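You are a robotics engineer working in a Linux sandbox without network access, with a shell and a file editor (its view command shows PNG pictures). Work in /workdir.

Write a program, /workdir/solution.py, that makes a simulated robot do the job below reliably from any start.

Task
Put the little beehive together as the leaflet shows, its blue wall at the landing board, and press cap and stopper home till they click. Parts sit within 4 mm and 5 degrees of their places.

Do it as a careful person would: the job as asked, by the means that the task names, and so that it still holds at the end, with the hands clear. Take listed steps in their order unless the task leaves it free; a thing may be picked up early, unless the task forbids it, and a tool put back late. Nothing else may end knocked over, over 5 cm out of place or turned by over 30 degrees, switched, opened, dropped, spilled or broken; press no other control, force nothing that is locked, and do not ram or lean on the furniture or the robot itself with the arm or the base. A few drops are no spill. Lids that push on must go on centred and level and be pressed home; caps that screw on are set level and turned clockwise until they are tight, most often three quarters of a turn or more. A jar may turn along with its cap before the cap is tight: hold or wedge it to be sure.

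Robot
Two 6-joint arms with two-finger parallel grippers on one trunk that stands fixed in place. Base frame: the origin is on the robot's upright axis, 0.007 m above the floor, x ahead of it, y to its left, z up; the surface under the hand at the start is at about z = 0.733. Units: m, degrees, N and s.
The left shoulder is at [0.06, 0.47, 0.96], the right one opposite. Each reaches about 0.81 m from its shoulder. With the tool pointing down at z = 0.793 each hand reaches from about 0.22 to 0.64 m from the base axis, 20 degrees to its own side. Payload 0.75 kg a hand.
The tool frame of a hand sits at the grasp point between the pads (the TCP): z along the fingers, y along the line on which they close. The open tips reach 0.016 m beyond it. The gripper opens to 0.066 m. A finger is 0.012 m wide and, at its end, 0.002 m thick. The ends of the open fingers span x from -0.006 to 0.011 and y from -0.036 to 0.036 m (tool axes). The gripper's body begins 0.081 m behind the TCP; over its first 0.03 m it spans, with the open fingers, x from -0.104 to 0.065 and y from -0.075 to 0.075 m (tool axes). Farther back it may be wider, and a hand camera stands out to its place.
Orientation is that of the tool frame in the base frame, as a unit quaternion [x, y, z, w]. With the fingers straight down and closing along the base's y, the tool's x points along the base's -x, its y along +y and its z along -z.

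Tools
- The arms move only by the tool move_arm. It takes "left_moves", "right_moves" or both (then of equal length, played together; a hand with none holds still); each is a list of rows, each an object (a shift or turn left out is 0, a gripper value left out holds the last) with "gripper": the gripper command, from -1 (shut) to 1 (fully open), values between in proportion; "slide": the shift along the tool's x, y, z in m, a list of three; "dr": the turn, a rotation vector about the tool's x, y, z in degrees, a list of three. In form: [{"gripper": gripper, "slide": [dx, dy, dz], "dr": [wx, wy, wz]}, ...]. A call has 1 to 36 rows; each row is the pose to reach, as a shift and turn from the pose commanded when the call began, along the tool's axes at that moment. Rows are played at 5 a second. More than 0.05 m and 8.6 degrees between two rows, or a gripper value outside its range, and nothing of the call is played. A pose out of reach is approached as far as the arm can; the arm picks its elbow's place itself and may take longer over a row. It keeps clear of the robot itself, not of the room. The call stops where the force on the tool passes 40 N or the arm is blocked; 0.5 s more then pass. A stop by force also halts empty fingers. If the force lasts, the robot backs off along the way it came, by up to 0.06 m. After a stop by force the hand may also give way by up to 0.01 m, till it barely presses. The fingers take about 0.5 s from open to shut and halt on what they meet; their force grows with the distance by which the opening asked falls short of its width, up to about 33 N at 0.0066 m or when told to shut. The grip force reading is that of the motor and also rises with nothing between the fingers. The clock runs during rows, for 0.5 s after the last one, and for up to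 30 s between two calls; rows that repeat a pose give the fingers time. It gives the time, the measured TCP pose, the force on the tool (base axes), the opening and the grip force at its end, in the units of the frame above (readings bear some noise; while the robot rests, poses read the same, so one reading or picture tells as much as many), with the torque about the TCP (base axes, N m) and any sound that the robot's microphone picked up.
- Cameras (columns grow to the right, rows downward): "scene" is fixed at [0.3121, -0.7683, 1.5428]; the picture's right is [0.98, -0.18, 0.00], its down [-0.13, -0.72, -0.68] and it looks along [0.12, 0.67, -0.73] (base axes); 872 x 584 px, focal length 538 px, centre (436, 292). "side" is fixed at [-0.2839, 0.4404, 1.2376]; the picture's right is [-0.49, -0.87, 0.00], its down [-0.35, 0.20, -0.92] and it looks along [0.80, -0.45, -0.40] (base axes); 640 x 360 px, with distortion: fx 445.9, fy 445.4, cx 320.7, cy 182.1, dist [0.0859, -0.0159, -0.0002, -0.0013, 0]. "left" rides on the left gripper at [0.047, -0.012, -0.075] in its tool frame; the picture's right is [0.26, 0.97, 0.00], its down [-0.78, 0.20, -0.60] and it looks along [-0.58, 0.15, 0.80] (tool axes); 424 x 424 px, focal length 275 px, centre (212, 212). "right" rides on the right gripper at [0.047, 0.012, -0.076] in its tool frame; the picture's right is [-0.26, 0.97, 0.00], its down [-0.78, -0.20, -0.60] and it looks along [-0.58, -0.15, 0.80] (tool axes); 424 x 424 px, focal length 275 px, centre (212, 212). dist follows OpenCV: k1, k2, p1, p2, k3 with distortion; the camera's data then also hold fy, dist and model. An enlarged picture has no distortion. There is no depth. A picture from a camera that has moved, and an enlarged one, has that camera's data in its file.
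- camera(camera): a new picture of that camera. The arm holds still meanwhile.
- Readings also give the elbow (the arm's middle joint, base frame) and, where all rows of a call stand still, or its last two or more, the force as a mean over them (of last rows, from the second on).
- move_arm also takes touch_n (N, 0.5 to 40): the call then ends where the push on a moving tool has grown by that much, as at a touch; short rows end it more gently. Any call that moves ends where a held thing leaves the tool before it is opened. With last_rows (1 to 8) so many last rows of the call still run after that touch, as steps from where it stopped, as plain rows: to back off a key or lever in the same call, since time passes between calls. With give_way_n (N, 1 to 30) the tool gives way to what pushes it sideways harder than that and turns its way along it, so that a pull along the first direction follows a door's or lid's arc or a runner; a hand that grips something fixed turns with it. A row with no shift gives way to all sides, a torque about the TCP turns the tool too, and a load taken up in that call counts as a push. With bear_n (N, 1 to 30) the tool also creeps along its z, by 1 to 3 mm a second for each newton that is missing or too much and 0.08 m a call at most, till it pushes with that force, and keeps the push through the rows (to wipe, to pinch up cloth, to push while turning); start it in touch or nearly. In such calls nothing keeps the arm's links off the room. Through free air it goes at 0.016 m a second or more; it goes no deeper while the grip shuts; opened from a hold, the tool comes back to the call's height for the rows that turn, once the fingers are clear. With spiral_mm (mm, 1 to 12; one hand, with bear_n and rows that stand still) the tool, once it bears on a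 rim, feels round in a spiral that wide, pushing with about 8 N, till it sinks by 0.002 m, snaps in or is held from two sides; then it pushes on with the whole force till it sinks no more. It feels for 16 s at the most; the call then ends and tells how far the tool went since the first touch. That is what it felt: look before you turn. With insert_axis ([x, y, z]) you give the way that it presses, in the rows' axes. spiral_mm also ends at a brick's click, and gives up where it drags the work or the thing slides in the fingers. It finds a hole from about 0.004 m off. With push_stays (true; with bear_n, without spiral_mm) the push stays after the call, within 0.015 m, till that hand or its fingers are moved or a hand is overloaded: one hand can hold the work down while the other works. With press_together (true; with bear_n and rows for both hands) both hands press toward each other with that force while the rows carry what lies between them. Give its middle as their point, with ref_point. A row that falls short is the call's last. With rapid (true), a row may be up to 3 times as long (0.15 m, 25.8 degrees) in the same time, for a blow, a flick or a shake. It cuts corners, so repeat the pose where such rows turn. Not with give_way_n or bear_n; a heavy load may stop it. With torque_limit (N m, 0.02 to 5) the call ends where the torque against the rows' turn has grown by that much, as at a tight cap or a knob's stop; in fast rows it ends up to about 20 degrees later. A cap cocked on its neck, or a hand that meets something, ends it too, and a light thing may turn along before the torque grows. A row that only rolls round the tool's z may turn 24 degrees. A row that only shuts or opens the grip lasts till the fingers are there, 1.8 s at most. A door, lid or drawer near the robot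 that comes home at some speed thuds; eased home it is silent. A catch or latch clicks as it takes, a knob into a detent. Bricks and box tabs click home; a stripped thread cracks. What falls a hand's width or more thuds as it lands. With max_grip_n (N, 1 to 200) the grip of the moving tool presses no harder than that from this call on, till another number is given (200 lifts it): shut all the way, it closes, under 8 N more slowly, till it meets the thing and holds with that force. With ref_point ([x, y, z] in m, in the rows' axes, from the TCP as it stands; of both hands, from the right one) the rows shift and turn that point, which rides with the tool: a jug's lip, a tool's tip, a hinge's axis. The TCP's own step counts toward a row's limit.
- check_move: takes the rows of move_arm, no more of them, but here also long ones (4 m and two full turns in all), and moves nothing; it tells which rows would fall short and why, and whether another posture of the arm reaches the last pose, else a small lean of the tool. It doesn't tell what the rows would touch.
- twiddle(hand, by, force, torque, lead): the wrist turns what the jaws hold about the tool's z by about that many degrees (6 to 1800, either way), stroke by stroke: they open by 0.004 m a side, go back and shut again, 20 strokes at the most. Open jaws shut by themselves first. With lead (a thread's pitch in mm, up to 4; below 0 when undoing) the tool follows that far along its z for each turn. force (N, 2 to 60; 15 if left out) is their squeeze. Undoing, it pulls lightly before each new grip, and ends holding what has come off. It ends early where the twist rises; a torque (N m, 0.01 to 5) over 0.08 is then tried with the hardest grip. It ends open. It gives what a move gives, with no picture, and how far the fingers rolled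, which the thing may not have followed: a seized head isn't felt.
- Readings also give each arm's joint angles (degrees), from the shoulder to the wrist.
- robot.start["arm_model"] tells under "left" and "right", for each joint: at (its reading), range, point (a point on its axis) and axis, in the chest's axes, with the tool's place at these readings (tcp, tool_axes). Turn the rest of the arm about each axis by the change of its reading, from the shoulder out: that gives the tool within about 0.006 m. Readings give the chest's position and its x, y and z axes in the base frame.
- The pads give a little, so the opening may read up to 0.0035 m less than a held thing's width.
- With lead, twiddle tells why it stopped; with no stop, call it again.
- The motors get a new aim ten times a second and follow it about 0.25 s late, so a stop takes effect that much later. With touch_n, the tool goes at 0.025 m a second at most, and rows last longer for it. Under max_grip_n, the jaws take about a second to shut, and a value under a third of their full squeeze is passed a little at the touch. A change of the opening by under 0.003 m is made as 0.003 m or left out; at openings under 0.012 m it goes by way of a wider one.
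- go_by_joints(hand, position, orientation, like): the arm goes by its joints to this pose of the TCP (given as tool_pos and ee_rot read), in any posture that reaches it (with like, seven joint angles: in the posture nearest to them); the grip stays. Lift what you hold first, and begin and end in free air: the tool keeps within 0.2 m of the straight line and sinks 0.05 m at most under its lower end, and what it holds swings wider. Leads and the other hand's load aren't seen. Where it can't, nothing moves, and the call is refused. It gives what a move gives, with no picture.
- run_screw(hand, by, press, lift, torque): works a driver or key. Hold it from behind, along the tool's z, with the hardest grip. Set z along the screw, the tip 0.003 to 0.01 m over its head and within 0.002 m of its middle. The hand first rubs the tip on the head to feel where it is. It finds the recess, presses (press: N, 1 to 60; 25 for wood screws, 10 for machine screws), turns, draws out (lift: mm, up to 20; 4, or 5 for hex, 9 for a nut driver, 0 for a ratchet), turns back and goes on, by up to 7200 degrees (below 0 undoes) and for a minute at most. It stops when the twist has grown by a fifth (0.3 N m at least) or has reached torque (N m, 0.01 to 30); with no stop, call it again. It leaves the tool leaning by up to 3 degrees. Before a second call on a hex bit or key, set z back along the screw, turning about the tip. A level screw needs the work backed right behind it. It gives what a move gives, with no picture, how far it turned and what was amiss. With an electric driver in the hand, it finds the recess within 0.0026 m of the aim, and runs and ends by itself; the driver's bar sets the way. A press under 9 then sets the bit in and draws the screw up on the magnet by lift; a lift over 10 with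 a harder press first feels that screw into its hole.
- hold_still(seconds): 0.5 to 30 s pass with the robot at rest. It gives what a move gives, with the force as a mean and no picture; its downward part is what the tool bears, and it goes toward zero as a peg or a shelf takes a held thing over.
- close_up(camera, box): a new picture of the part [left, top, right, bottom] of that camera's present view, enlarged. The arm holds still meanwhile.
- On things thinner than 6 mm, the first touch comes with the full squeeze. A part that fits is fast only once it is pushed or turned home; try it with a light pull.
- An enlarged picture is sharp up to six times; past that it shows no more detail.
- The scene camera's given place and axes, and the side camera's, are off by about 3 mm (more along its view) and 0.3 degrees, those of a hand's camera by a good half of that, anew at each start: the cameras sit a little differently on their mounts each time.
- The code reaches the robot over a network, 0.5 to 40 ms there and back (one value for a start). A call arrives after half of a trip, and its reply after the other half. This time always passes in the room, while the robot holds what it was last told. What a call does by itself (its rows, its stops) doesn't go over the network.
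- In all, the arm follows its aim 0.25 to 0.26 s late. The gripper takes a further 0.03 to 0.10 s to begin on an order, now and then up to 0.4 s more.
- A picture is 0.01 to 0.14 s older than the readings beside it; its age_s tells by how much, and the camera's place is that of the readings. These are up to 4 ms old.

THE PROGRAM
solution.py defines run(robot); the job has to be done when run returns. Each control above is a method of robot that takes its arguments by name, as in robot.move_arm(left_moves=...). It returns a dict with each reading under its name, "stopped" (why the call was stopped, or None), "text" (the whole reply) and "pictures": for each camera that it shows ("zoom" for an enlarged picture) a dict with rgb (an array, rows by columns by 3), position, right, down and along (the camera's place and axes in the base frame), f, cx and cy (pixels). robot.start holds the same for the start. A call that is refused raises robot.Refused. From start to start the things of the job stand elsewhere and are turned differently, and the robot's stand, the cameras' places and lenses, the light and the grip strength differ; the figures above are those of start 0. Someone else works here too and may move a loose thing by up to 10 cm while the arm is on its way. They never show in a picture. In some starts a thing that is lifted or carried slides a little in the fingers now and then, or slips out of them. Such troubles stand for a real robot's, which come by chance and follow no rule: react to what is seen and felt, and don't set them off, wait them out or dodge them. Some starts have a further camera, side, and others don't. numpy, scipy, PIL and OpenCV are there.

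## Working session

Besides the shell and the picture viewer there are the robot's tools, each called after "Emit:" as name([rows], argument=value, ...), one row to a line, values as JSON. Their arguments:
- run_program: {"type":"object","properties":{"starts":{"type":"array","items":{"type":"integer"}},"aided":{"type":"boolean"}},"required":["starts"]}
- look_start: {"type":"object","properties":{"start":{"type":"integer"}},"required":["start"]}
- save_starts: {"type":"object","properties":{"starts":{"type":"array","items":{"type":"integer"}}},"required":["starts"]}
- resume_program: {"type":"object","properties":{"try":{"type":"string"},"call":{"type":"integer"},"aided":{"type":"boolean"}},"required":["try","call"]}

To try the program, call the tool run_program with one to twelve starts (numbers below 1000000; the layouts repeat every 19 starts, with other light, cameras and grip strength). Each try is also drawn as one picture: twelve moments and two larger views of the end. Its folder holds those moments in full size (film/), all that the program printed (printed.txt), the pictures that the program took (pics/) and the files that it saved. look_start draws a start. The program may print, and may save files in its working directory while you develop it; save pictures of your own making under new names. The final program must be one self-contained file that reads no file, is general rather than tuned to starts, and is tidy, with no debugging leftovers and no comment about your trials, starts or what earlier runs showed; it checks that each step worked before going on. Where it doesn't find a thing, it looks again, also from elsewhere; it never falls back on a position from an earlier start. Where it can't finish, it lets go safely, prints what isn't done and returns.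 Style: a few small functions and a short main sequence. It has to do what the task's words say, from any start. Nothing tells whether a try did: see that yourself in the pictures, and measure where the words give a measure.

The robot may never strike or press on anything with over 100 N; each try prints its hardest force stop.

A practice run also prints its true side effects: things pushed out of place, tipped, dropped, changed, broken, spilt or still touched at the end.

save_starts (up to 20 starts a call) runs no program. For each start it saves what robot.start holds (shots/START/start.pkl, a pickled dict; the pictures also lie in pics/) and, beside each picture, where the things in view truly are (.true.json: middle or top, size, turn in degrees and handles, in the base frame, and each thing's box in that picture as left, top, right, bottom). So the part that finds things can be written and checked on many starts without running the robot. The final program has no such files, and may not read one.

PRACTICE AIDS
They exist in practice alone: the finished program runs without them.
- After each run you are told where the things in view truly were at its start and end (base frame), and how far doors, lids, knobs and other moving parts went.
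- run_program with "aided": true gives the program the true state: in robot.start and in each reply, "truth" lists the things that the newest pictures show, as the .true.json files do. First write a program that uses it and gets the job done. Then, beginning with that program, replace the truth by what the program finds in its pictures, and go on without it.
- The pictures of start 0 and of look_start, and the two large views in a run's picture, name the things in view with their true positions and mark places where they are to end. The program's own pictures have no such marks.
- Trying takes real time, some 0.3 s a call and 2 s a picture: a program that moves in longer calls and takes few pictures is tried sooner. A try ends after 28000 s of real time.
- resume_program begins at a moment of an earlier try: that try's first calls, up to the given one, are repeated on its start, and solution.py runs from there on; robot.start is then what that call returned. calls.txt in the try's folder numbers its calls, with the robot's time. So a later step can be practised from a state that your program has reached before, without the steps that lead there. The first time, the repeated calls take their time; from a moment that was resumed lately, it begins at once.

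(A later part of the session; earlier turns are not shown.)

Emit:
run_program(starts=[206,217,202,203,204,207,208,209,212,216], aided=true)

```text
start 206: the program ran to its end; ended at 1899 s after 1737 calls; force stops 0; side effects: mh slide stand tipped; mh slide stand on the floor; mh slide stand was pushed out of place; picture: runs/083_start206/film.png
truly, at the start (base frame, m): hive floor middle [0.546, -0.136, 0.8], turned -78.0 degrees; blue front wall middle [0.542, 0.175, 0.791], turned -86.0 degrees; white back wall middle [0.591, 0.179, 0.791], turned -86.0 degrees; end wall middle [0.496, 0.172, 0.791], turned -86.0 degrees; end wall middle [0.454, 0.169, 0.791], turned -86.0 degrees; yellow entrance slide middle [0.383, -0.053, 0.736], turned 112.0 degrees; green vent slide middle [0.395, -0.186, 0.736], turned 39.0 degrees; comb frame middle [0.355, 0.314, 0.781], turned -99.0 degrees; comb frame middle [0.348, 0.271, 0.781], turned -99.0 degrees; comb frame middle [0.341, 0.227, 0.781], turned -99.0 degrees; comb frame middle [0.334, 0.184, 0.781], turned -99.0 degrees; black feeder middle [0.326, 0.138, 0.781], turned -99.0 degrees; sugar slab middle [0.319, 0.092, 0.777], turned -99.0 degrees; crown board middle [0.291, -0.416, 0.744], turned -82.0 degrees; queen cage middle [0.384, 0.026, 0.768], turned -8.0 degrees; hive roof middle [0.496, -0.447, 0.767], turned -82.0 degrees
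truly, at the end (base frame, m): hive floor middle [0.4, -0.268, 0.8], turned -131.0 degrees; blue front wall middle [0.363, -0.234, 0.815], turned -131.0 degrees; white back wall middle [0.458, -0.317, 0.815], turned 49.0 degrees; end wall middle [0.476, -0.2, 0.815], turned -41.0 degrees; end wall middle [0.344, -0.353, 0.815], turned -41.0 degrees; yellow entrance slide middle [0.352, -0.225, 0.803], turned -131.0 degrees; green vent slide middle [0.47, -0.327, 0.802], turned 49.0 degrees; comb frame middle [0.356, 0.317, 0.781], turned -99.0 degrees; comb frame middle [0.349, 0.274, 0.781], turned -99.0 degrees; comb frame middle [0.342, 0.23, 0.781], turned -99.0 degrees; comb frame middle [0.335, 0.187, 0.781], turned -99.0 degrees; black feeder middle [0.365, -0.328, 0.815], turned -131.0 degrees; sugar slab middle [0.267, -0.173, 0.74], turned 26.0 degrees; crown board middle [0.275, -0.44, 0.744], turned -75.0 degrees; queen cage middle [0.395, 0.42, 0.743], turned -37.0 degrees; hive roof middle [0.538, -0.582, 0.767], turned -79.0 degrees
drop FAILED

start 217: the program ran to its end; ended at 2199 s after 1625 calls; force stops 0; side effects: mh slide stand tipped; mh plug on the floor; picture: runs/083_start217/film.png
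truly, at the start (base frame, m): hive floor middle [0.577, -0.105, 0.798], turned -95.0 degrees; blue front wall middle [0.609, 0.183, 0.789], turned -93.0 degrees; white back wall middle [0.659, 0.18, 0.789], turned -93.0 degrees; end wall middle [0.563, 0.185, 0.789], turned -93.0 degrees; end wall middle [0.521, 0.187, 0.789], turned -93.0 degrees; yellow entrance slide middle [0.339, -0.209, 0.734], turned -158.0 degrees; green vent slide middle [0.304, -0.082, 0.734], turned -117.0 degrees; comb frame middle [0.37, 0.258, 0.779], turned -96.0 degrees; comb frame middle [0.365, 0.214, 0.779], turned -96.0 degrees; comb frame middle [0.36, 0.17, 0.779], turned -96.0 degrees; comb frame middle [0.356, 0.126, 0.779], turned -96.0 degrees; black feeder middle [0.35, 0.08, 0.779], turned -96.0 degrees; sugar slab middle [0.345, 0.034, 0.774], turned -96.0 degrees; crown board middle [0.376, -0.407, 0.742], turned -79.0 degrees; queen cage middle [0.424, -0.162, 0.765], turned -70.0 degrees; hive roof middle [0.603, -0.395, 0.764], turned -70.0 degrees
truly, at the end (base frame, m): hive floor middle [0.497, -0.371, 0.798], turned -135.0 degrees; blue front wall middle [0.463, -0.336, 0.813], turned -135.0 degrees; white back wall middle [0.551, -0.425, 0.813], turned 45.0 degrees; end wall middle [0.578, -0.309, 0.813], turned 135.0 degrees; end wall middle [0.436, -0.452, 0.813], turned -45.0 degrees; yellow entrance slide middle [0.452, -0.326, 0.8], turned -136.0 degrees; green vent slide middle [0.561, -0.435, 0.8], turned 45.0 degrees; comb frame middle [0.373, 0.27, 0.779], turned -96.0 degrees; comb frame middle [0.368, 0.226, 0.779], turned -96.0 degrees; comb frame middle [0.364, 0.183, 0.779], turned -96.0 degrees; comb frame middle [0.359, 0.139, 0.779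], turned -97.0 degrees; black feeder middle [0.458, -0.431, 0.813], turned 45.0 degrees; sugar slab middle [0.457, -0.43, 0.812], turned -135.0 degrees; crown board middle [0.465, -0.65, 0.742], turned -18.0 degrees; queen cage middle [0.424, -0.162, 0.765], turned -70.0 degrees; hive roof middle [0.686, -0.534, 0.764], turned 20.0 degrees
drop drop drop fitted

start 202: the program ran to its end; ended at 906 s after 951 calls; force stops 0; side effects: none; picture: runs/083_start202/film.png
truly, at the start (base frame, m): hive floor middle [0.524, -0.162, 0.8], turned -85.0 degrees; blue front wall middle [0.576, 0.139, 0.791], turned -74.0 degrees; white back wall middle [0.624, 0.152, 0.791], turned -74.0 degrees; end wall middle [0.531, 0.126, 0.791], turned -74.0 degrees; end wall middle [0.491, 0.114, 0.791], turned -74.0 degrees; yellow entrance slide middle [0.496, -0.353, 0.736], turned -59.0 degrees; green vent slide middle [0.379, -0.085, 0.736], turned -67.0 degrees; comb frame middle [0.362, 0.234, 0.781], turned -103.0 degrees; comb frame middle [0.352, 0.191, 0.781], turned -103.0 degrees; comb frame middle [0.342, 0.148, 0.781], turned -103.0 degrees; comb frame middle [0.332, 0.106, 0.781], turned -103.0 degrees; black feeder middle [0.322, 0.06, 0.781], turned -103.0 degrees; sugar slab middle [0.311, 0.015, 0.777], turned -103.0 degrees; crown board middle [0.287, -0.439, 0.744], turned -93.0 degrees; queen cage middle [0.325, -0.29, 0.768], turned 40.0 degrees; hive roof middle [0.546, -0.553, 0.767], turned 12.0 degrees
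truly, at the end (base frame, m): hive floor middle [0.487, -0.309, 0.8], turned -125.0 degrees; blue front wall middle [0.447, -0.28, 0.815], turned -125.0 degrees; white back wall middle [0.549, -0.353, 0.815], turned 55.0 degrees; end wall middle [0.556, -0.234, 0.815], turned 145.0 degrees; end wall middle [0.44, -0.399, 0.815], turned -35.0 degrees; yellow entrance slide middle [0.435, -0.272, 0.803], turned -125.0 degrees; green vent slide middle [0.561, -0.361, 0.803], turned 55.0 degrees; comb frame middle [0.362, 0.234, 0.781], turned -103.0 degrees; comb frame middle [0.352, 0.191, 0.781], turned -103.0 degrees; comb frame middle [0.342, 0.148, 0.781], turned -103.0 degrees; comb frame middle [0.332, 0.106, 0.781], turned -103.0 degrees; black feeder middle [0.459, -0.374, 0.815], turned -125.0 degrees; sugar slab middle [0.295, -0.008, 0.757], turned -103.0 degrees; crown board middle [0.287, -0.439, 0.744], turned -93.0 degrees; queen cage middle [0.325, -0.29, 0.768], turned 40.0 degrees; hive roof middle [0.546, -0.553, 0.767], turned 12.0 degrees
drop FAILED

start 203: the program ran to its end; ended at 1195 s after 1196 calls; force stops 0; side effects: none; picture: runs/083_start203/film.png
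truly, at the start (base frame, m): hive floor middle [0.608, -0.1, 0.802], turned 110.0 degrees; blue front wall middle [0.566, 0.188, 0.793], turned -84.0 degrees; white back wall middle [0.616, 0.193, 0.793], turned -84.0 degrees; end wall middle [0.521, 0.183, 0.793], turned -84.0 degrees; end wall middle [0.479, 0.178, 0.793], turned -84.0 degrees; yellow entrance slide middle [0.434, -0.065, 0.738], turned -170.0 degrees; green vent slide middle [0.36, -0.264, 0.738], turned 95.0 degrees; comb frame middle [0.353, 0.257, 0.783], turned -82.0 degrees; comb frame middle [0.359, 0.213, 0.783], turned -82.0 degrees; comb frame middle [0.366, 0.17, 0.783], turned -82.0 degrees; comb frame middle [0.372, 0.126, 0.783], turned -82.0 degrees; black feeder middle [0.378, 0.364, 0.777], turned 147.0 degrees; sugar slab middle [0.385, 0.034, 0.779], turned -82.0 degrees; crown board middle [0.432, -0.435, 0.746], turned -96.0 degrees; queen cage middle [0.598, -0.31, 0.77], turned -78.0 degrees; hive roof middle [0.646, -0.494, 0.769], turned 95.0 degrees
truly, at the end (base frame, m): hive floor middle [0.502, -0.239, 0.802], turned 91.0 degrees; blue front wall middle [0.551, -0.238, 0.817], turned 91.0 degrees; white back wall middle [0.425, -0.241, 0.817], turned -89.0 degrees; end wall middle [0.49, -0.34, 0.817], turned 1.0 degrees; end wall middle [0.487, -0.138, 0.817], turned -179.0 degrees; yellow entrance slide middle [0.566, -0.238, 0.805], turned 91.0 degrees; green vent slide middle [0.411, -0.241, 0.805], turned -89.0 degrees; comb frame middle [0.353, 0.257, 0.783], turned -82.0 degrees; comb frame middle [0.359, 0.213, 0.783], turned -82.0 degrees; comb frame middle [0.366, 0.17, 0.783], turned -82.0 degrees; comb frame middle [0.372, 0.126, 0.783], turned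 -82.0 degrees; black feeder middle [0.487, -0.169, 0.817], turned 92.0 degrees; sugar slab middle [0.653, -0.006, 0.742], turned -159.0 degrees; crown board middle [0.483, -0.708, 0.746], turned 174.0 degrees; queen cage middle [0.498, -0.594, 0.77], turned -62.0 degrees; hive roof middle [0.646, -0.494, 0.769], turned 95.0 degrees
drop drop FAILED

start 204: the program ran to its end; ended at 1471 s after 1408 calls; force stops 0; side effects: none; picture: runs/083_start204/film.png
truly, at the start (base frame, m): hive floor middle [0.691, -0.15, 0.812], turned 179.0 degrees; blue front wall middle [0.732, 0.138, 0.803], turned -89.0 degrees; white back wall middle [0.782, 0.139, 0.803], turned -89.0 degrees; end wall middle [0.686, 0.138, 0.803], turned -89.0 degrees; end wall middle [0.645, 0.137, 0.803], turned -89.0 degrees; yellow entrance slide middle [0.575, -0.33, 0.748], turned 131.0 degrees; green vent slide middle [0.509, -0.107, 0.753], turned -100.0 degrees; comb frame middle [0.55, 0.292, 0.793], turned -102.0 degrees; comb frame middle [0.542, 0.249, 0.793], turned -102.0 degrees; comb frame middle [0.533, 0.206, 0.793], turned -102.0 degrees; comb frame middle [0.524, 0.163, 0.793], turned -102.0 degrees; black feeder middle [0.515, 0.117, 0.793], turned -102.0 degrees; sugar slab middle [0.506, 0.072, 0.788], turned -102.0 degrees; crown board middle [0.492, -0.545, 0.756], turned 98.0 degrees; queen cage middle [0.498, -0.199, 0.779], turned 1.0 degrees; hive roof middle [0.718, -0.456, 0.778], turned -96.0 degrees
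truly, at the end (base frame, m): hive floor middle [0.524, -0.465, 0.812], turned -126.0 degrees; blue front wall middle [0.484, -0.435, 0.827], turned -126.0 degrees; white back wall middle [0.585, -0.51, 0.827], turned 54.0 degrees; end wall middle [0.594, -0.391, 0.827], turned 144.0 degrees; end wall middle [0.475, -0.554, 0.827], turned -36.0 degrees; yellow entrance slide middle [0.472, -0.426, 0.814], turned -126.0 degrees; green vent slide middle [0.597, -0.519, 0.814], turned 54.0 degrees; comb frame middle [0.55, 0.292, 0.793], turned -102.0 degrees; comb frame middle [0.542, 0.249, 0.793], turned -102.0 degrees; comb frame middle [0.533, 0.206, 0.793], turned -102.0 degrees; comb frame middle [0.524, 0.163, 0.793], turned -102.0 degrees; black feeder middle [0.493, -0.528, 0.827], turned 53.0 degrees; sugar slab middle [0.176, 0.124, 0.053], turned -37.0 degrees; crown board middle [0.591, -0.09, 0.756], turned 128.0 degrees; queen cage middle [0.463, -0.761, 0.779], turned -14.0 degrees; hive roof middle [0.694, -0.627, 0.778], turned -104.0 degrees
drop FAILED

start 207: the program ran to its end; ended at 1188 s after 1195 calls; force stops 0; side effects: none; picture: runs/083_start207/film.png
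truly, at the start (base frame, m): hive floor middle [0.569, -0.061, 0.817], turned 96.0 degrees; blue front wall middle [0.583, 0.246, 0.808], turned -106.0 degrees; white back wall middle [0.631, 0.232, 0.808], turned -106.0 degrees; end wall middle [0.539, 0.259, 0.808], turned -106.0 degrees; end wall middle [0.498, 0.27, 0.808], turned -106.0 degrees; yellow entrance slide middle [0.324, 0.1, 0.753], turned 98.0 degrees; green vent slide middle [0.437, -0.109, 0.753], turned 15.0 degrees; comb frame middle [0.35, 0.39, 0.798], turned -90.0 degrees; comb frame middle [0.35, 0.346, 0.798], turned -90.0 degrees; comb frame middle [0.35, 0.302, 0.798], turned -90.0 degrees; comb frame middle [0.351, 0.258, 0.798], turned -90.0 degrees; black feeder middle [0.351, 0.211, 0.798], turned -90.0 degrees; sugar slab middle [0.351, 0.165, 0.794], turned -90.0 degrees; crown board middle [0.47, -0.367, 0.761], turned -92.0 degrees; queen cage middle [0.364, -0.115, 0.791], turned -87.0 degrees; hive roof middle [0.68, -0.37, 0.784], turned -177.0 degrees
truly, at the end (base frame, m): hive floor middle [0.455, -0.221, 0.817], turned 48.0 degrees; blue front wall middle [0.491, -0.254, 0.832], turned 48.0 degrees; white back wall middle [0.398, -0.17, 0.832], turned -132.0 degrees; end wall middle [0.377, -0.287, 0.832], turned -42.0 degrees; end wall middle [0.513, -0.137, 0.832], turned -42.0 degrees; yellow entrance slide middle [0.502, -0.264, 0.82], turned 48.0 degrees; green vent slide middle [0.388, -0.16, 0.82], turned -132.0 degrees; comb frame middle [0.35, 0.39, 0.798], turned -90.0 degrees; comb frame middle [0.35, 0.346, 0.798], turned -90.0 degrees; comb frame middle [0.35, 0.302, 0.798], turned -90.0 degrees; comb frame middle [0.351, 0.258, 0.798], turned -90.0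 degrees; black feeder middle [0.492, -0.16, 0.832], turned 48.0 degrees; sugar slab middle [0.494, -0.161, 0.832], turned -132.0 degrees; crown board middle [0.459, -0.503, 0.761], turned -77.0 degrees; queen cage middle [0.36, -0.118, 0.791], turned -74.0 degrees; hive roof middle [0.68, -0.37, 0.784], turned -177.0 degrees
drop drop drop fitted

start 208: the program ran to its end; ended at 1876 s after 1639 calls; force stops 0; side effects: mh slide stand tipped; mh slide stand on the floor; mh cage on the floor; mh slide stand was pushed out of place; picture: runs/083_start208/film.png
truly, at the start (base frame, m): hive floor middle [0.506, 0.016, 0.8], turned -80.0 degrees; blue front wall middle [0.51, 0.35, 0.791], turned -70.0 degrees; white back wall middle [0.557, 0.367, 0.791], turned -70.0 degrees; end wall middle [0.467, 0.334, 0.791], turned -70.0 degrees; end wall middle [0.428, 0.319, 0.791], turned -70.0 degrees; yellow entrance slide middle [0.257, 0.109, 0.752], turned 30.0 degrees; green vent slide middle [0.326, 0.144, 0.736], turned 43.0 degrees; comb frame middle [0.265, 0.439, 0.781], turned -80.0 degrees; comb frame middle [0.273, 0.396, 0.781], turned -80.0 degrees; comb frame middle [0.28, 0.353, 0.781], turned -80.0 degrees; comb frame middle [0.288, 0.309, 0.781], turned -80.0 degrees; black feeder middle [0.295, 0.263, 0.781], turned -80.0 degrees; sugar slab middle [0.303, 0.218, 0.777], turned -80.0 degrees; crown board middle [0.376, -0.302, 0.744], turned -68.0 degrees; queen cage middle [0.257, 0.053, 0.768], turned -132.0 degrees; hive roof middle [0.65, -0.338, 0.767], turned -103.0 degrees
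truly, at the end (base frame, m): hive floor middle [0.401, -0.285, 0.8], turned -78.0 degrees; blue front wall middle [0.352, -0.295, 0.815], turned -78.0 degrees; white back wall middle [0.475, -0.268, 0.815], turned 103.0 degrees; end wall middle [0.392, -0.183, 0.815], turned 12.0 degrees; end wall middle [0.435, -0.381, 0.815], turned -168.0 degrees; yellow entrance slide middle [0.338, -0.299, 0.803], turned -78.0 degrees; green vent slide middle [0.489, -0.266, 0.803], turned 102.0 degrees; comb frame middle [0.257, 0.466, 0.781], turned -80.0 degrees; comb frame middle [0.265, 0.423, 0.781], turned -80.0 degrees; comb frame middle [0.272, 0.38, 0.781], turned -80.0 degrees; comb frame middle [0.28, 0.337, 0.781], turned -80.0 degrees; black feeder middle [0.43, -0.35, 0.815], turned 102.0 degrees; sugar slab middle [0.429, -0.352, 0.815], turned 102.0 degrees; crown board middle [0.43, -0.516, 0.744], turned -83.0 degrees; queen cage middle [0.673, 0.554, 0.004], turned 177.0 degrees; hive roof middle [0.65, -0.338, 0.767], turned -103.0 degrees
drop drop drop fitted

start 209: the program ran to its end; ended at 2914 s after 2542 calls; force stops 0; side effects: mh slide stand tipped; mh plug on the floor; mh slide stand was pushed out of place; mh slide stand is still touched; picture: runs/083_start209/film.png
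truly, at the start (base frame, m): hive floor middle [0.588, -0.032, 0.812], turned -81.0 degrees; blue front wall middle [0.584, 0.265, 0.803], turned -83.0 degrees; white back wall middle [0.634, 0.272, 0.803], turned -83.0 degrees; end wall middle [0.539, 0.26, 0.803], turned -83.0 degrees; end wall middle [0.497, 0.254, 0.803], turned -83.0 degrees; yellow entrance slide middle [0.432, -0.069, 0.764], turned -85.0 degrees; green vent slide middle [0.382, -0.2, 0.748], turned 178.0 degrees; comb frame middle [0.338, 0.377, 0.793], turned -81.0 degrees; comb frame middle [0.345, 0.333, 0.793], turned -81.0 degrees; comb frame middle [0.352, 0.29, 0.793], turned -81.0 degrees; comb frame middle [0.359, 0.247, 0.793], turned -81.0 degrees; black feeder middle [0.366, 0.2, 0.793], turned -81.0 degrees; sugar slab middle [0.373, 0.155, 0.789], turned -81.0 degrees; crown board middle [0.467, -0.388, 0.756], turned -95.0 degrees; queen cage middle [0.439, 0.104, 0.78], turned 11.0 degrees; hive roof middle [0.695, -0.36, 0.779], turned -91.0 degrees
truly, at the end (base frame, m): hive floor middle [0.438, -0.247, 0.812], turned -60.0 degrees; blue front wall middle [0.395, -0.272, 0.827], turned -60.0 degrees; white back wall middle [0.503, -0.208, 0.827], turned 120.0 degrees; end wall middle [0.398, -0.153, 0.827], turned -150.0 degrees; end wall middle [0.501, -0.327, 0.827], turned 30.0 degrees; yellow entrance slide middle [0.382, -0.28, 0.815], turned -60.0 degrees; green vent slide middle [0.515, -0.2, 0.815], turned 120.0 degrees; comb frame middle [0.338, 0.377, 0.793], turned -81.0 degrees; comb frame middle [0.345, 0.333, 0.793], turned -81.0 degrees; comb frame middle [0.352, 0.29, 0.793], turned -81.0 degrees; comb frame middle [0.359, 0.247, 0.793], turned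 -81.0 degrees; black feeder middle [0.483, -0.301, 0.827], turned -59.0 degrees; sugar slab middle [0.34, -0.017, 0.752], turned -37.0 degrees; crown board middle [0.515, -0.569, 0.756], turned -80.0 degrees; queen cage middle [0.439, 0.104, 0.78], turned 11.0 degrees; hive roof middle [0.85, -0.539, 0.779], turned -103.0 degrees
drop FAILED

start 212: the program ran to its end; ended at 1333 s after 1272 calls; force stops 0; side effects: mh slide stand on the floor; picture: runs/083_start212/film.png
truly, at the start (base frame, m): hive floor middle [0.564, -0.085, 0.81], turned -106.0 degrees; blue front wall middle [0.655, 0.182, 0.801], turned -95.0 degrees; white back wall middle [0.705, 0.178, 0.801], turned -95.0 degrees; end wall middle [0.609, 0.186, 0.801], turned -95.0 degrees; end wall middle [0.568, 0.19, 0.801], turned -95.0 degrees; yellow entrance slide middle [0.406, -0.113, 0.746], turned 157.0 degrees; green vent slide middle [0.331, -0.03, 0.788], turned -98.0 degrees; comb frame middle [0.483, 0.328, 0.791], turned -104.0 degrees; comb frame middle [0.472, 0.285, 0.791], turned -104.0 degrees; comb frame middle [0.461, 0.243, 0.791], turned -104.0 degrees; comb frame middle [0.45, 0.2, 0.791], turned -104.0 degrees; black feeder middle [0.556, 0.422, 0.785], turned -48.0 degrees; sugar slab middle [0.427, 0.11, 0.786], turned -104.0 degrees; crown board middle [0.293, -0.352, 0.754], turned -103.0 degrees; queen cage middle [0.275, -0.206, 0.777], turned 87.0 degrees; hive roof middle [0.519, -0.394, 0.776], turned -131.0 degrees
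truly, at the end (base frame, m): hive floor middle [0.496, -0.347, 0.81], turned -143.0 degrees; blue front wall middle [0.468, -0.307, 0.825], turned -143.0 degrees; white back wall middle [0.542, -0.408, 0.825], turned 37.0 degrees; end wall middle [0.585, -0.297, 0.825], turned 127.0 degrees; end wall middle [0.423, -0.417, 0.825], turned -53.0 degrees; yellow entrance slide middle [0.459, -0.295, 0.812], turned -143.0 degrees; green vent slide middle [0.55, -0.42, 0.812], turned 37.0 degrees; comb frame middle [0.485, 0.333, 0.791], turned -105.0 degrees; comb frame middle [0.473, 0.291, 0.791], turned -105.0 degrees; comb frame middle [0.462, 0.248, 0.791], turned -105.0 degrees; comb frame middle [0.45, 0.206, 0.791], turned -105.0 degrees; black feeder middle [0.448, -0.398, 0.825], turned 36.0 degrees; sugar slab middle [0.191, 0.129, 0.053], turned 23.0 degrees; crown board middle [0.293, -0.352, 0.754], turned -103.0 degrees; queen cage middle [0.275, -0.206, 0.777], turned 87.0 degrees; hive roof middle [0.611, -0.567, 0.776], turned -146.0 degrees
drop drop FAILED

start 216: the program ran to its end; ended at 1057 s after 1235 calls; force stops 0; side effects: none; picture: runs/083_start216/film.png
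truly, at the start (base frame, m): hive floor middle [0.607, -0.083, 0.803], turned -87.0 degrees; blue front wall middle [0.604, 0.178, 0.794], turned -82.0 degrees; white back wall middle [0.653, 0.185, 0.794], turned -82.0 degrees; end wall middle [0.558, 0.172, 0.794], turned -82.0 degrees; end wall middle [0.517, 0.166, 0.794], turned -82.0 degrees; yellow entrance slide middle [0.383, 0.046, 0.738], turned -63.0 degrees; green vent slide middle [0.509, -0.2, 0.751], turned -143.0 degrees; comb frame middle [0.392, 0.35, 0.784], turned -82.0 degrees; comb frame middle [0.399, 0.306, 0.784], turned -82.0 degrees; comb frame middle [0.405, 0.263, 0.784], turned -82.0 degrees; comb frame middle [0.411, 0.219, 0.784], turned -82.0 degrees; black feeder middle [0.418, 0.173, 0.784], turned -82.0 degrees; sugar slab middle [0.425, 0.127, 0.779], turned -82.0 degrees; crown board middle [0.458, -0.413, 0.747], turned -80.0 degrees; queen cage middle [0.469, -0.102, 0.77], turned -143.0 degrees; hive roof middle [0.668, -0.403, 0.769], turned -75.0 degrees
truly, at the end (base frame, m): hive floor middle [0.491, -0.338, 0.803], turned -95.0 degrees; blue front wall middle [0.441, -0.333, 0.818], turned -95.0 degrees; white back wall middle [0.567, -0.344, 0.818], turned 85.0 degrees; end wall middle [0.515, -0.238, 0.818], turned -5.0 degrees; end wall middle [0.495, -0.439, 0.818], turned -5.0 degrees; yellow entrance slide middle [0.427, -0.332, 0.805], turned -95.0 degrees; green vent slide middle [0.582, -0.346, 0.805], turned 85.0 degrees; comb frame middle [0.392, 0.35, 0.784], turned -82.0 degrees; comb frame middle [0.399, 0.306, 0.784], turned -82.0 degrees; comb frame middle [0.405, 0.263, 0.784], turned -82.0 degrees; comb frame middle [0.411, 0.219, 0.784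], turned -82.0 degrees; black feeder middle [0.499, -0.408, 0.818], turned -95.0 degrees; sugar slab middle [0.321, 0.023, 0.743], turned 21.0 degrees; crown board middle [0.509, -0.62, 0.747], turned -80.0 degrees; queen cage middle [0.478, 0.052, 0.77], turned -128.0 degrees; hive roof middle [0.662, -0.617, 0.769], turned -88.0 degrees
drop FAILED
```

```bash
cd /workdir && ls src old exp && wc -l src/*
```

```text
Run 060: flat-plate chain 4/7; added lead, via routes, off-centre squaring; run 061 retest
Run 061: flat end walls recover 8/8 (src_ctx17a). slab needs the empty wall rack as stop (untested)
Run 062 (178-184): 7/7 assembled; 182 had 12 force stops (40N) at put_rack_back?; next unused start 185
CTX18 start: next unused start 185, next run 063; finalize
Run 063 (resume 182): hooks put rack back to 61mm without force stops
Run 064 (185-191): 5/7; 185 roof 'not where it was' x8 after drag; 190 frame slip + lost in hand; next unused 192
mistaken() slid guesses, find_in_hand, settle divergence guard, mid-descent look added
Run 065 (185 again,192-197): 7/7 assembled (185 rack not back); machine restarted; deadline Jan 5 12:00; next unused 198
Run 066 failed to run (simulator), 068 (198) ok; next unused 199
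exp:
col2.py
collect.py
corner.py
devkit.py
drag.py
drops.py
flat.py
fric.py
go.py
obl.py
obl2.py
parktest.py
res.py
rk.py
scoop.py
show.py
sing.py
sk.py
slabdrop.py
sv.py
tip.py

old:
final_070.py
final_079.py
src_ctx10a
src_ctx11a
src_ctx12a
src_ctx13a
src_ctx14a
src_ctx15a
src_ctx16a
src_ctx16b
src_ctx17a
src_ctx18a
src_ctx18b
src_ctx19
src_ctx20
src_ctx21a
src_ctx7a
src_ctx8a
src_ctx9a
sv
t1.py
t10.py
t11.py
t12.py
t13.py
t14.py
t2.py
t3.py
t4.py
t5.py
t6.py
t7.py
t8.py
t9.py

src:
a_geometry.py
b_parts.py
c_vision.py
d_kinematics.py
e_arm.py
f_bench.py
g_ways.py
h_finding.py
i_grasps.py
j_handling.py
k_dragging.py
k_flat.py
l_main.py
   189 src/a_geometry.py
   124 src/b_parts.py
   226 src/c_vision.py
   139 src/d_kinematics.py
   233 src/e_arm.py
   243 src/f_bench.py
    81 src/g_ways.py
   394 src/h_finding.py
   247 src/i_grasps.py
   296 src/j_handling.py
   484 src/k_dragging.py
   188 src/k_flat.py
    82 src/l_main.py
  2926 total
```

```bash
cd /workdir && cat src/k_flat.py && diff -rq src old/src_ctx21a
```

```text
# ---------------------------------------------------------------- parts that the fingers cannot get round

SHIFTS = [shift(*turn("z", angle)[:3, 0] * length) for length in (25, 45, 70, 110) for angle in range(0, 360, 18)]


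def trifles(bench):
    return [part for part in bench.loose() if part.name not in HEFT]


def shifting_cost(bench, part, step):
    """The cost of shifting a part over the mat; infinite where something is in the way."""
    way, whole = np.array([part.T, *line(part.T, step @ part.T, 5, 5)]), part.shape.balls
    core = whole if part.name in HEFT else (whole + 3 * np.r_[part.shape.middle, 0]) / 4  # a light part finds its way round corners
    spares = [room(placed(way, balls), bench.resting(part), 5 * MM) / MM for balls in (whole, core)]
    rubbed, blocked = [spare[0] - spare.min() for spare in spares]
    free = blocked < 1 and bench.mat_room()[cells(apply(way[-1], part.shape.middle))] > 15
    return 10 * np.linalg.norm(step[:3, 3]) + rubbed / 4 if free else np.inf


def clearing_steps(bench, part):
    """The shifts over the mat after which a part is much easier to pick up, the best ones first."""
    found = [(cost + later_pick_cost(bench, Body(part.name, part.shape, step @ part.T), bench.floor.T), step)
             for step in SHIFTS if np.isfinite(cost := shifting_cost(bench, part, step))]
    worth = least_pick_cost(bench, part) - PULL_COST / bench.urgency
    return [step for cost, step in sorted(found, key=first)[:10] if cost < worth]


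def best_hand(bench, part, points, hands, gap):
    """The cost, the arm and the best of some tool poses, given about the point of touch, for passing these points."""
    tools = np.array([pose(point) @ hands for point in points])
    costs = np.array([tightness(bench, arm, part, tools, np.full(len(hands), gap)) for arm in bench.arms])
    costs += 12 * (1 + hands[:, 2, 2]) + bench.random.random(len(hands))
    return costs.min(), bench.arms[costs.min(1).argmin()], hands[costs.min(0).argmin()]


def settled(bench, part):
    """The pose that a part would have on the bare mat."""
    attitude = resting_attitudes(bench, part)[0][0]
    return pose(part.middle * [1, 1, 0]) @ bench.table.T @ turn("z", heading(part.T @ inv(attitude))) @ attitude


def look_after(bench, arm, part, guesses):
    """Takes the fingers off a part that they have shoved, and looks where it has got to."""
    part.T = guesses[0]
    arm.glide(shift(z=30) @ arm.T, 6)
    for _ in outlooks_on(bench, [part.middle]):
        locate(bench, part, guesses)


def draw_along(bench, part, steps):
    """Presses on a flat part and draws it over the mat by the first of these steps that a hand can make; tells whether it did."""
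    hands = hand_attitudes(range(0, 51, 10), 20) @ shift(*-PINCH)
    for step in steps:
        course = unit(step[:3, 3])
        rim = 1 / np.abs(course @ part.T[:3, :3] / (part.shape.high - part.shape.middle)).max()
        for aside in np.outer((max(part.shape.radius - 0.1, 0), 0.5 * rim, 0.85 * rim), course):
            top = top_of(part, aside)
            cost, arm, hand = best_hand(bench, part, (top + 30 * MM * UP, top, apply(step, top)), hands, 0)
            if np.isfinite(cost):
                park(bench, bench.other(arm))
                touch_top(bench, arm, part, hand[:3, :3], aside)
                arm.haul([step @ arm.T], (7 + 3.5 * HEFT.get(part.name, 0)) * (0.3 * course - UP))
                turned = pivots(apply(arm.T, PINCH * MM), (0, -12, 12, -25, 25)) @ step @ settled(bench, part)
                look_after(bench, arm, part, [*turned, *line(step @ part.T, part.T, 12, 5)])
                return True
    return False


def sides_of(shape):
    """Frames along the foot of a shape's four sides, each with its x pointing inward."""
    for side in ways(4, pose(shape.middle * [1, 1, 0])):
        depth, width = np.abs((shape.high - shape.middle) @ side[:3, :2]) / MM
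        yield from (side @ shift(-depth, along) for along in np.unique(np.linspace(-1, 1, 7) * max(width - 30, 0)))


class Tipping:
    """How a plate that lies flat is pushed against the side of a heavy thing by the pad of one finger, and stood up there."""

    ANGLES = (0, 0, 0, *range(0, 91, 5))
    LEAD = np.interp(ANGLES, (0, 30, 55, 90), (2, 12, 12, 6)) * MM  # of the finger, as the stop may give way

    def __init__(self, part, stop, side):
        self.part, self.stop, self.side, foot = part, stop, side, stop.T @ side
        squared = pose(rotation=max(QUARTER_TURNS, key=lambda R: np.vdot(foot[:3, :3] @ R, part.T[:3, :3])))
        length, width, thickness = np.abs(apply(squared, part.shape.high - part.shape.low)) / MM
        self.skew, (ahead, aside, _) = apart(part.T, foot @ squared)[1], apply(inv(foot), part.middle) / MM
        missing = -np.array([ahead + length / 2 + 9 + 0.6 * self.skew, aside, 0]) * MM
        self.far = np.linalg.norm(missing) > 22 * MM or ahead + length / 2 > 4
        self.step = pose(foot[:3, :3] @ missing * self.far)
        self.spot = apply(self.step, part.middle)
        hinges = np.array([foot @ shift(-thickness * np.sin(angle * DEG), aside * (not self.far)) @ turn("y", angle) for angle in self.ANGLES])
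        self.poses = hinges @ shift(-length / 2, 0, thickness / 2) @ squared @ pose(-part.shape.middle)
        rim = shift(-length, (self.skew > 12) * np.sign(offset(foot @ squared, part.T)[5]) * width / 3)  # the lagging end, if askew
        self.rims = [pose(lead * foot[:3, 0]) for lead in self.LEAD] @ hinges @ rim  # where the finger is, pushing along x
        self.behind = apply(part.T @ inv(self.poses[0]) @ self.rims[0], (-13 * MM, 0, 0))
        self.behind[2] = foot[2, 3] + 2 * MM

    def hand(self, bench):
        hands = [pose(rotation=self.rims[0, :3, :3]) @ turn("z", yaw) @ turn("y", 180 - lean) @ shift(z=-abs(sway) / 16)
                 @ turn("x", sway) @ turn("z", 90 * s) @ shift(y=29 * s) @ shift(*-PINCH)
                 for yaw, lean, sway, s in itertools.product((-12, 0, 12), (18, 24, 30, 36), range(-48, 49, 12), (-1, 1))]
        start, tips = apply(self.step, self.behind), self.rims[9::3, :3, 3] - 7 * MM * UP
        return best_hand(bench, self.part, [start + 30 * MM * UP, start, *tips, tips[-1] + 35 * MM * UP], np.array(hands), 56)

    def cost(self, bench):
        spare = room(placed(self.poses[3::3], self.part.shape.balls), [TRUNK, *bench.resting(self.part, self.stop)]).min()
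        if spare < 3 * MM or not np.isfinite(cost := self.hand(bench)[0]):
            return np.inf
        upright = Body(self.part.name, self.part.shape, self.poses[-1])
        return self.far + (self.skew / 20) ** 2 + cost + later_pick_cost(bench, upright, bench.floor.T)


def drawing_costs(bench, plate):
    """A map of what it costs to draw a plate to each spot, round the things on the table and within reach."""
    spare = lambda bodies: distances(footprints(bodies)) - 0.7 * plate.shape.radius / MM
    reach = np.min([np.linalg.norm((GROUND - arm.shoulder)[..., :2], axis=2) for arm in bench.arms], 0)
    toll = CELL * (np.interp(spare(bench.resting(plate, *trifles(bench))), (-20, -2, 3, 20), (9000, 900, 40, 10))
                   + np.interp(spare(trifles(bench)), (0, 20), (40, 0)) + np.interp(reach, (0.62, 0.69, 0.72), (0, 30, 3000))
                   + np.interp(bench.mat_room(), (10, 30), (9000, 0)))
    costs = np.full_like(toll, 1e4)
    costs[cells(plate.middle)] = 0
    for _ in range(250):
        straight, slanted = [cv2.erode(costs, cv2.getStructuringElement(form, (3, 3))) for form in (cv2.MORPH_CROSS, cv2.MORPH_RECT)]
        costs = np.min([costs, straight + toll, slanted + 1.41 * toll], 0)
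    return costs


def steps_toward(costs, plate, goal):
    """The shifts that take a plate to the spots along its cheapest way, the farthest first."""
    way = [np.array(cells(goal))]
    while costs[tuple(way[-1])] > 0:
        way.append(min(way[-1] + list(itertools.product((-1, 0, 1), repeat=2)), key=lambda cell: costs[tuple(cell)]))
    return [pose((GROUND[tuple(cell)] - plate.middle) * [1, 1, 0]) for cell in way[:-2:4]]


def choose_tipping(bench, part):
    """The best place to stand a plate up, and the shifts that lead there."""
    stops, costs = [body for body in bench.resting() if body.name.endswith(("rack", "roof", "holder"))], drawing_costs(bench, part)
    plans = [Tipping(part, stop, side) for stop in stops for side in sides_of(stop.shape)]
    change = np.random.default_rng(bench.urgency).uniform(0, 4 * np.log(bench.urgency), len(plans))  # after a failure, another place
    least, best = 150, None
    for cost, plan in sorted(zip([costs[cells(plan.spot)] for plan in plans] + change, plans), key=first):
        if cost < least:
            least, best = min((least, best), (cost + plan.cost(bench), plan), key=first)
    return best, steps_toward(costs, part, best.spot) if best else []


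def draw_near(bench, part, steps):
    """Clears the way, and draws a plate as far along it as it goes in a straight line; tells whether it did."""
    swept = footprint(part.shape, [step @ part.T for step in steps])
    for trifle in trifles(bench):
        if (swept & footprints([trifle])).any():
            set_aside(bench, trifle, distances(swept) < 40, bench.floor.T)
    return draw_along(bench, part, [step for step in steps if np.isfinite(shifting_cost(bench, part, step))] + steps[-3:])


def stand_up(bench, part):
    """Takes the next step toward standing a plate on its edge: draws it near, squares it, or tips it up; tells whether it did."""
    plan, steps = choose_tipping(bench, part)
    if not plan or plan.far:
        return draw_near(bench, part, steps)
    _, arm, hand = plan.hand(bench)
    park(bench, bench.other(arm))
    travel(bench, arm, pose(plan.behind + 25 * MM * UP) @ hand, 56)
    confirm(bench, part, scale=2)
    plan = Tipping(part, plan.stop, plan.side)
    if not plan.far:
        arm.glide(pose(plan.behind + 20 * MM * UP) @ hand)
        arm.glide(pose(plan.behind) @ hand, 6, free=False)
        arm.settle(pose(plan.behind) @ hand, [inv(hand)[:3, 3]], (3, 3, 1), 4, free=False)
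        rims = plan.rims[:4] if plan.skew > 12 else plan.rims
        arm.haul([pose(tip) @ hand for tip in rims[:, :3, 3]], 2.5 * rims[:, :3, 0], step=10)
        look_after(bench, arm, part, [plan.poses[len(rims) - 1], *line(part.T, plan.poses[0], 8, 6)])
        log('   TIPPED', len(rims), plan.stop.name, offset(plan.poses[len(rims) - 1], part.T) * SC, 'lean', hand[:3, 2] @ rims[0, :3, :3], 'x', hand[:3, 0] @ rims[0, :3, :3])
    return True


def bring_part(bench, part):
    """Gets a part to where it can be picked up."""
    ground = part.base or part
    for _ in range(5):
        if ground not in bench.arms and ground.name in ("wall rack", "roof"):
            bring(bench, picking_goal(bench, ground, bench.floor.T))
        if part.base or least_pick_cost(bench, part) * bench.urgency < 8:
            break
        flat_plate = part.name in ("end wall", "slab") and np.ptp(part.corners[:, 2]) < 60 * MM
        if not (stand_up(bench, part) if flat_plate else draw_along(bench, part, clearing_steps(bench, part))):
            break
Files src/f_bench.py and old/src_ctx21a/f_bench.py differ
Files src/k_dragging.py and old/src_ctx21a/k_dragging.py differ
Files src/k_flat.py and old/src_ctx21a/k_flat.py differ
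```

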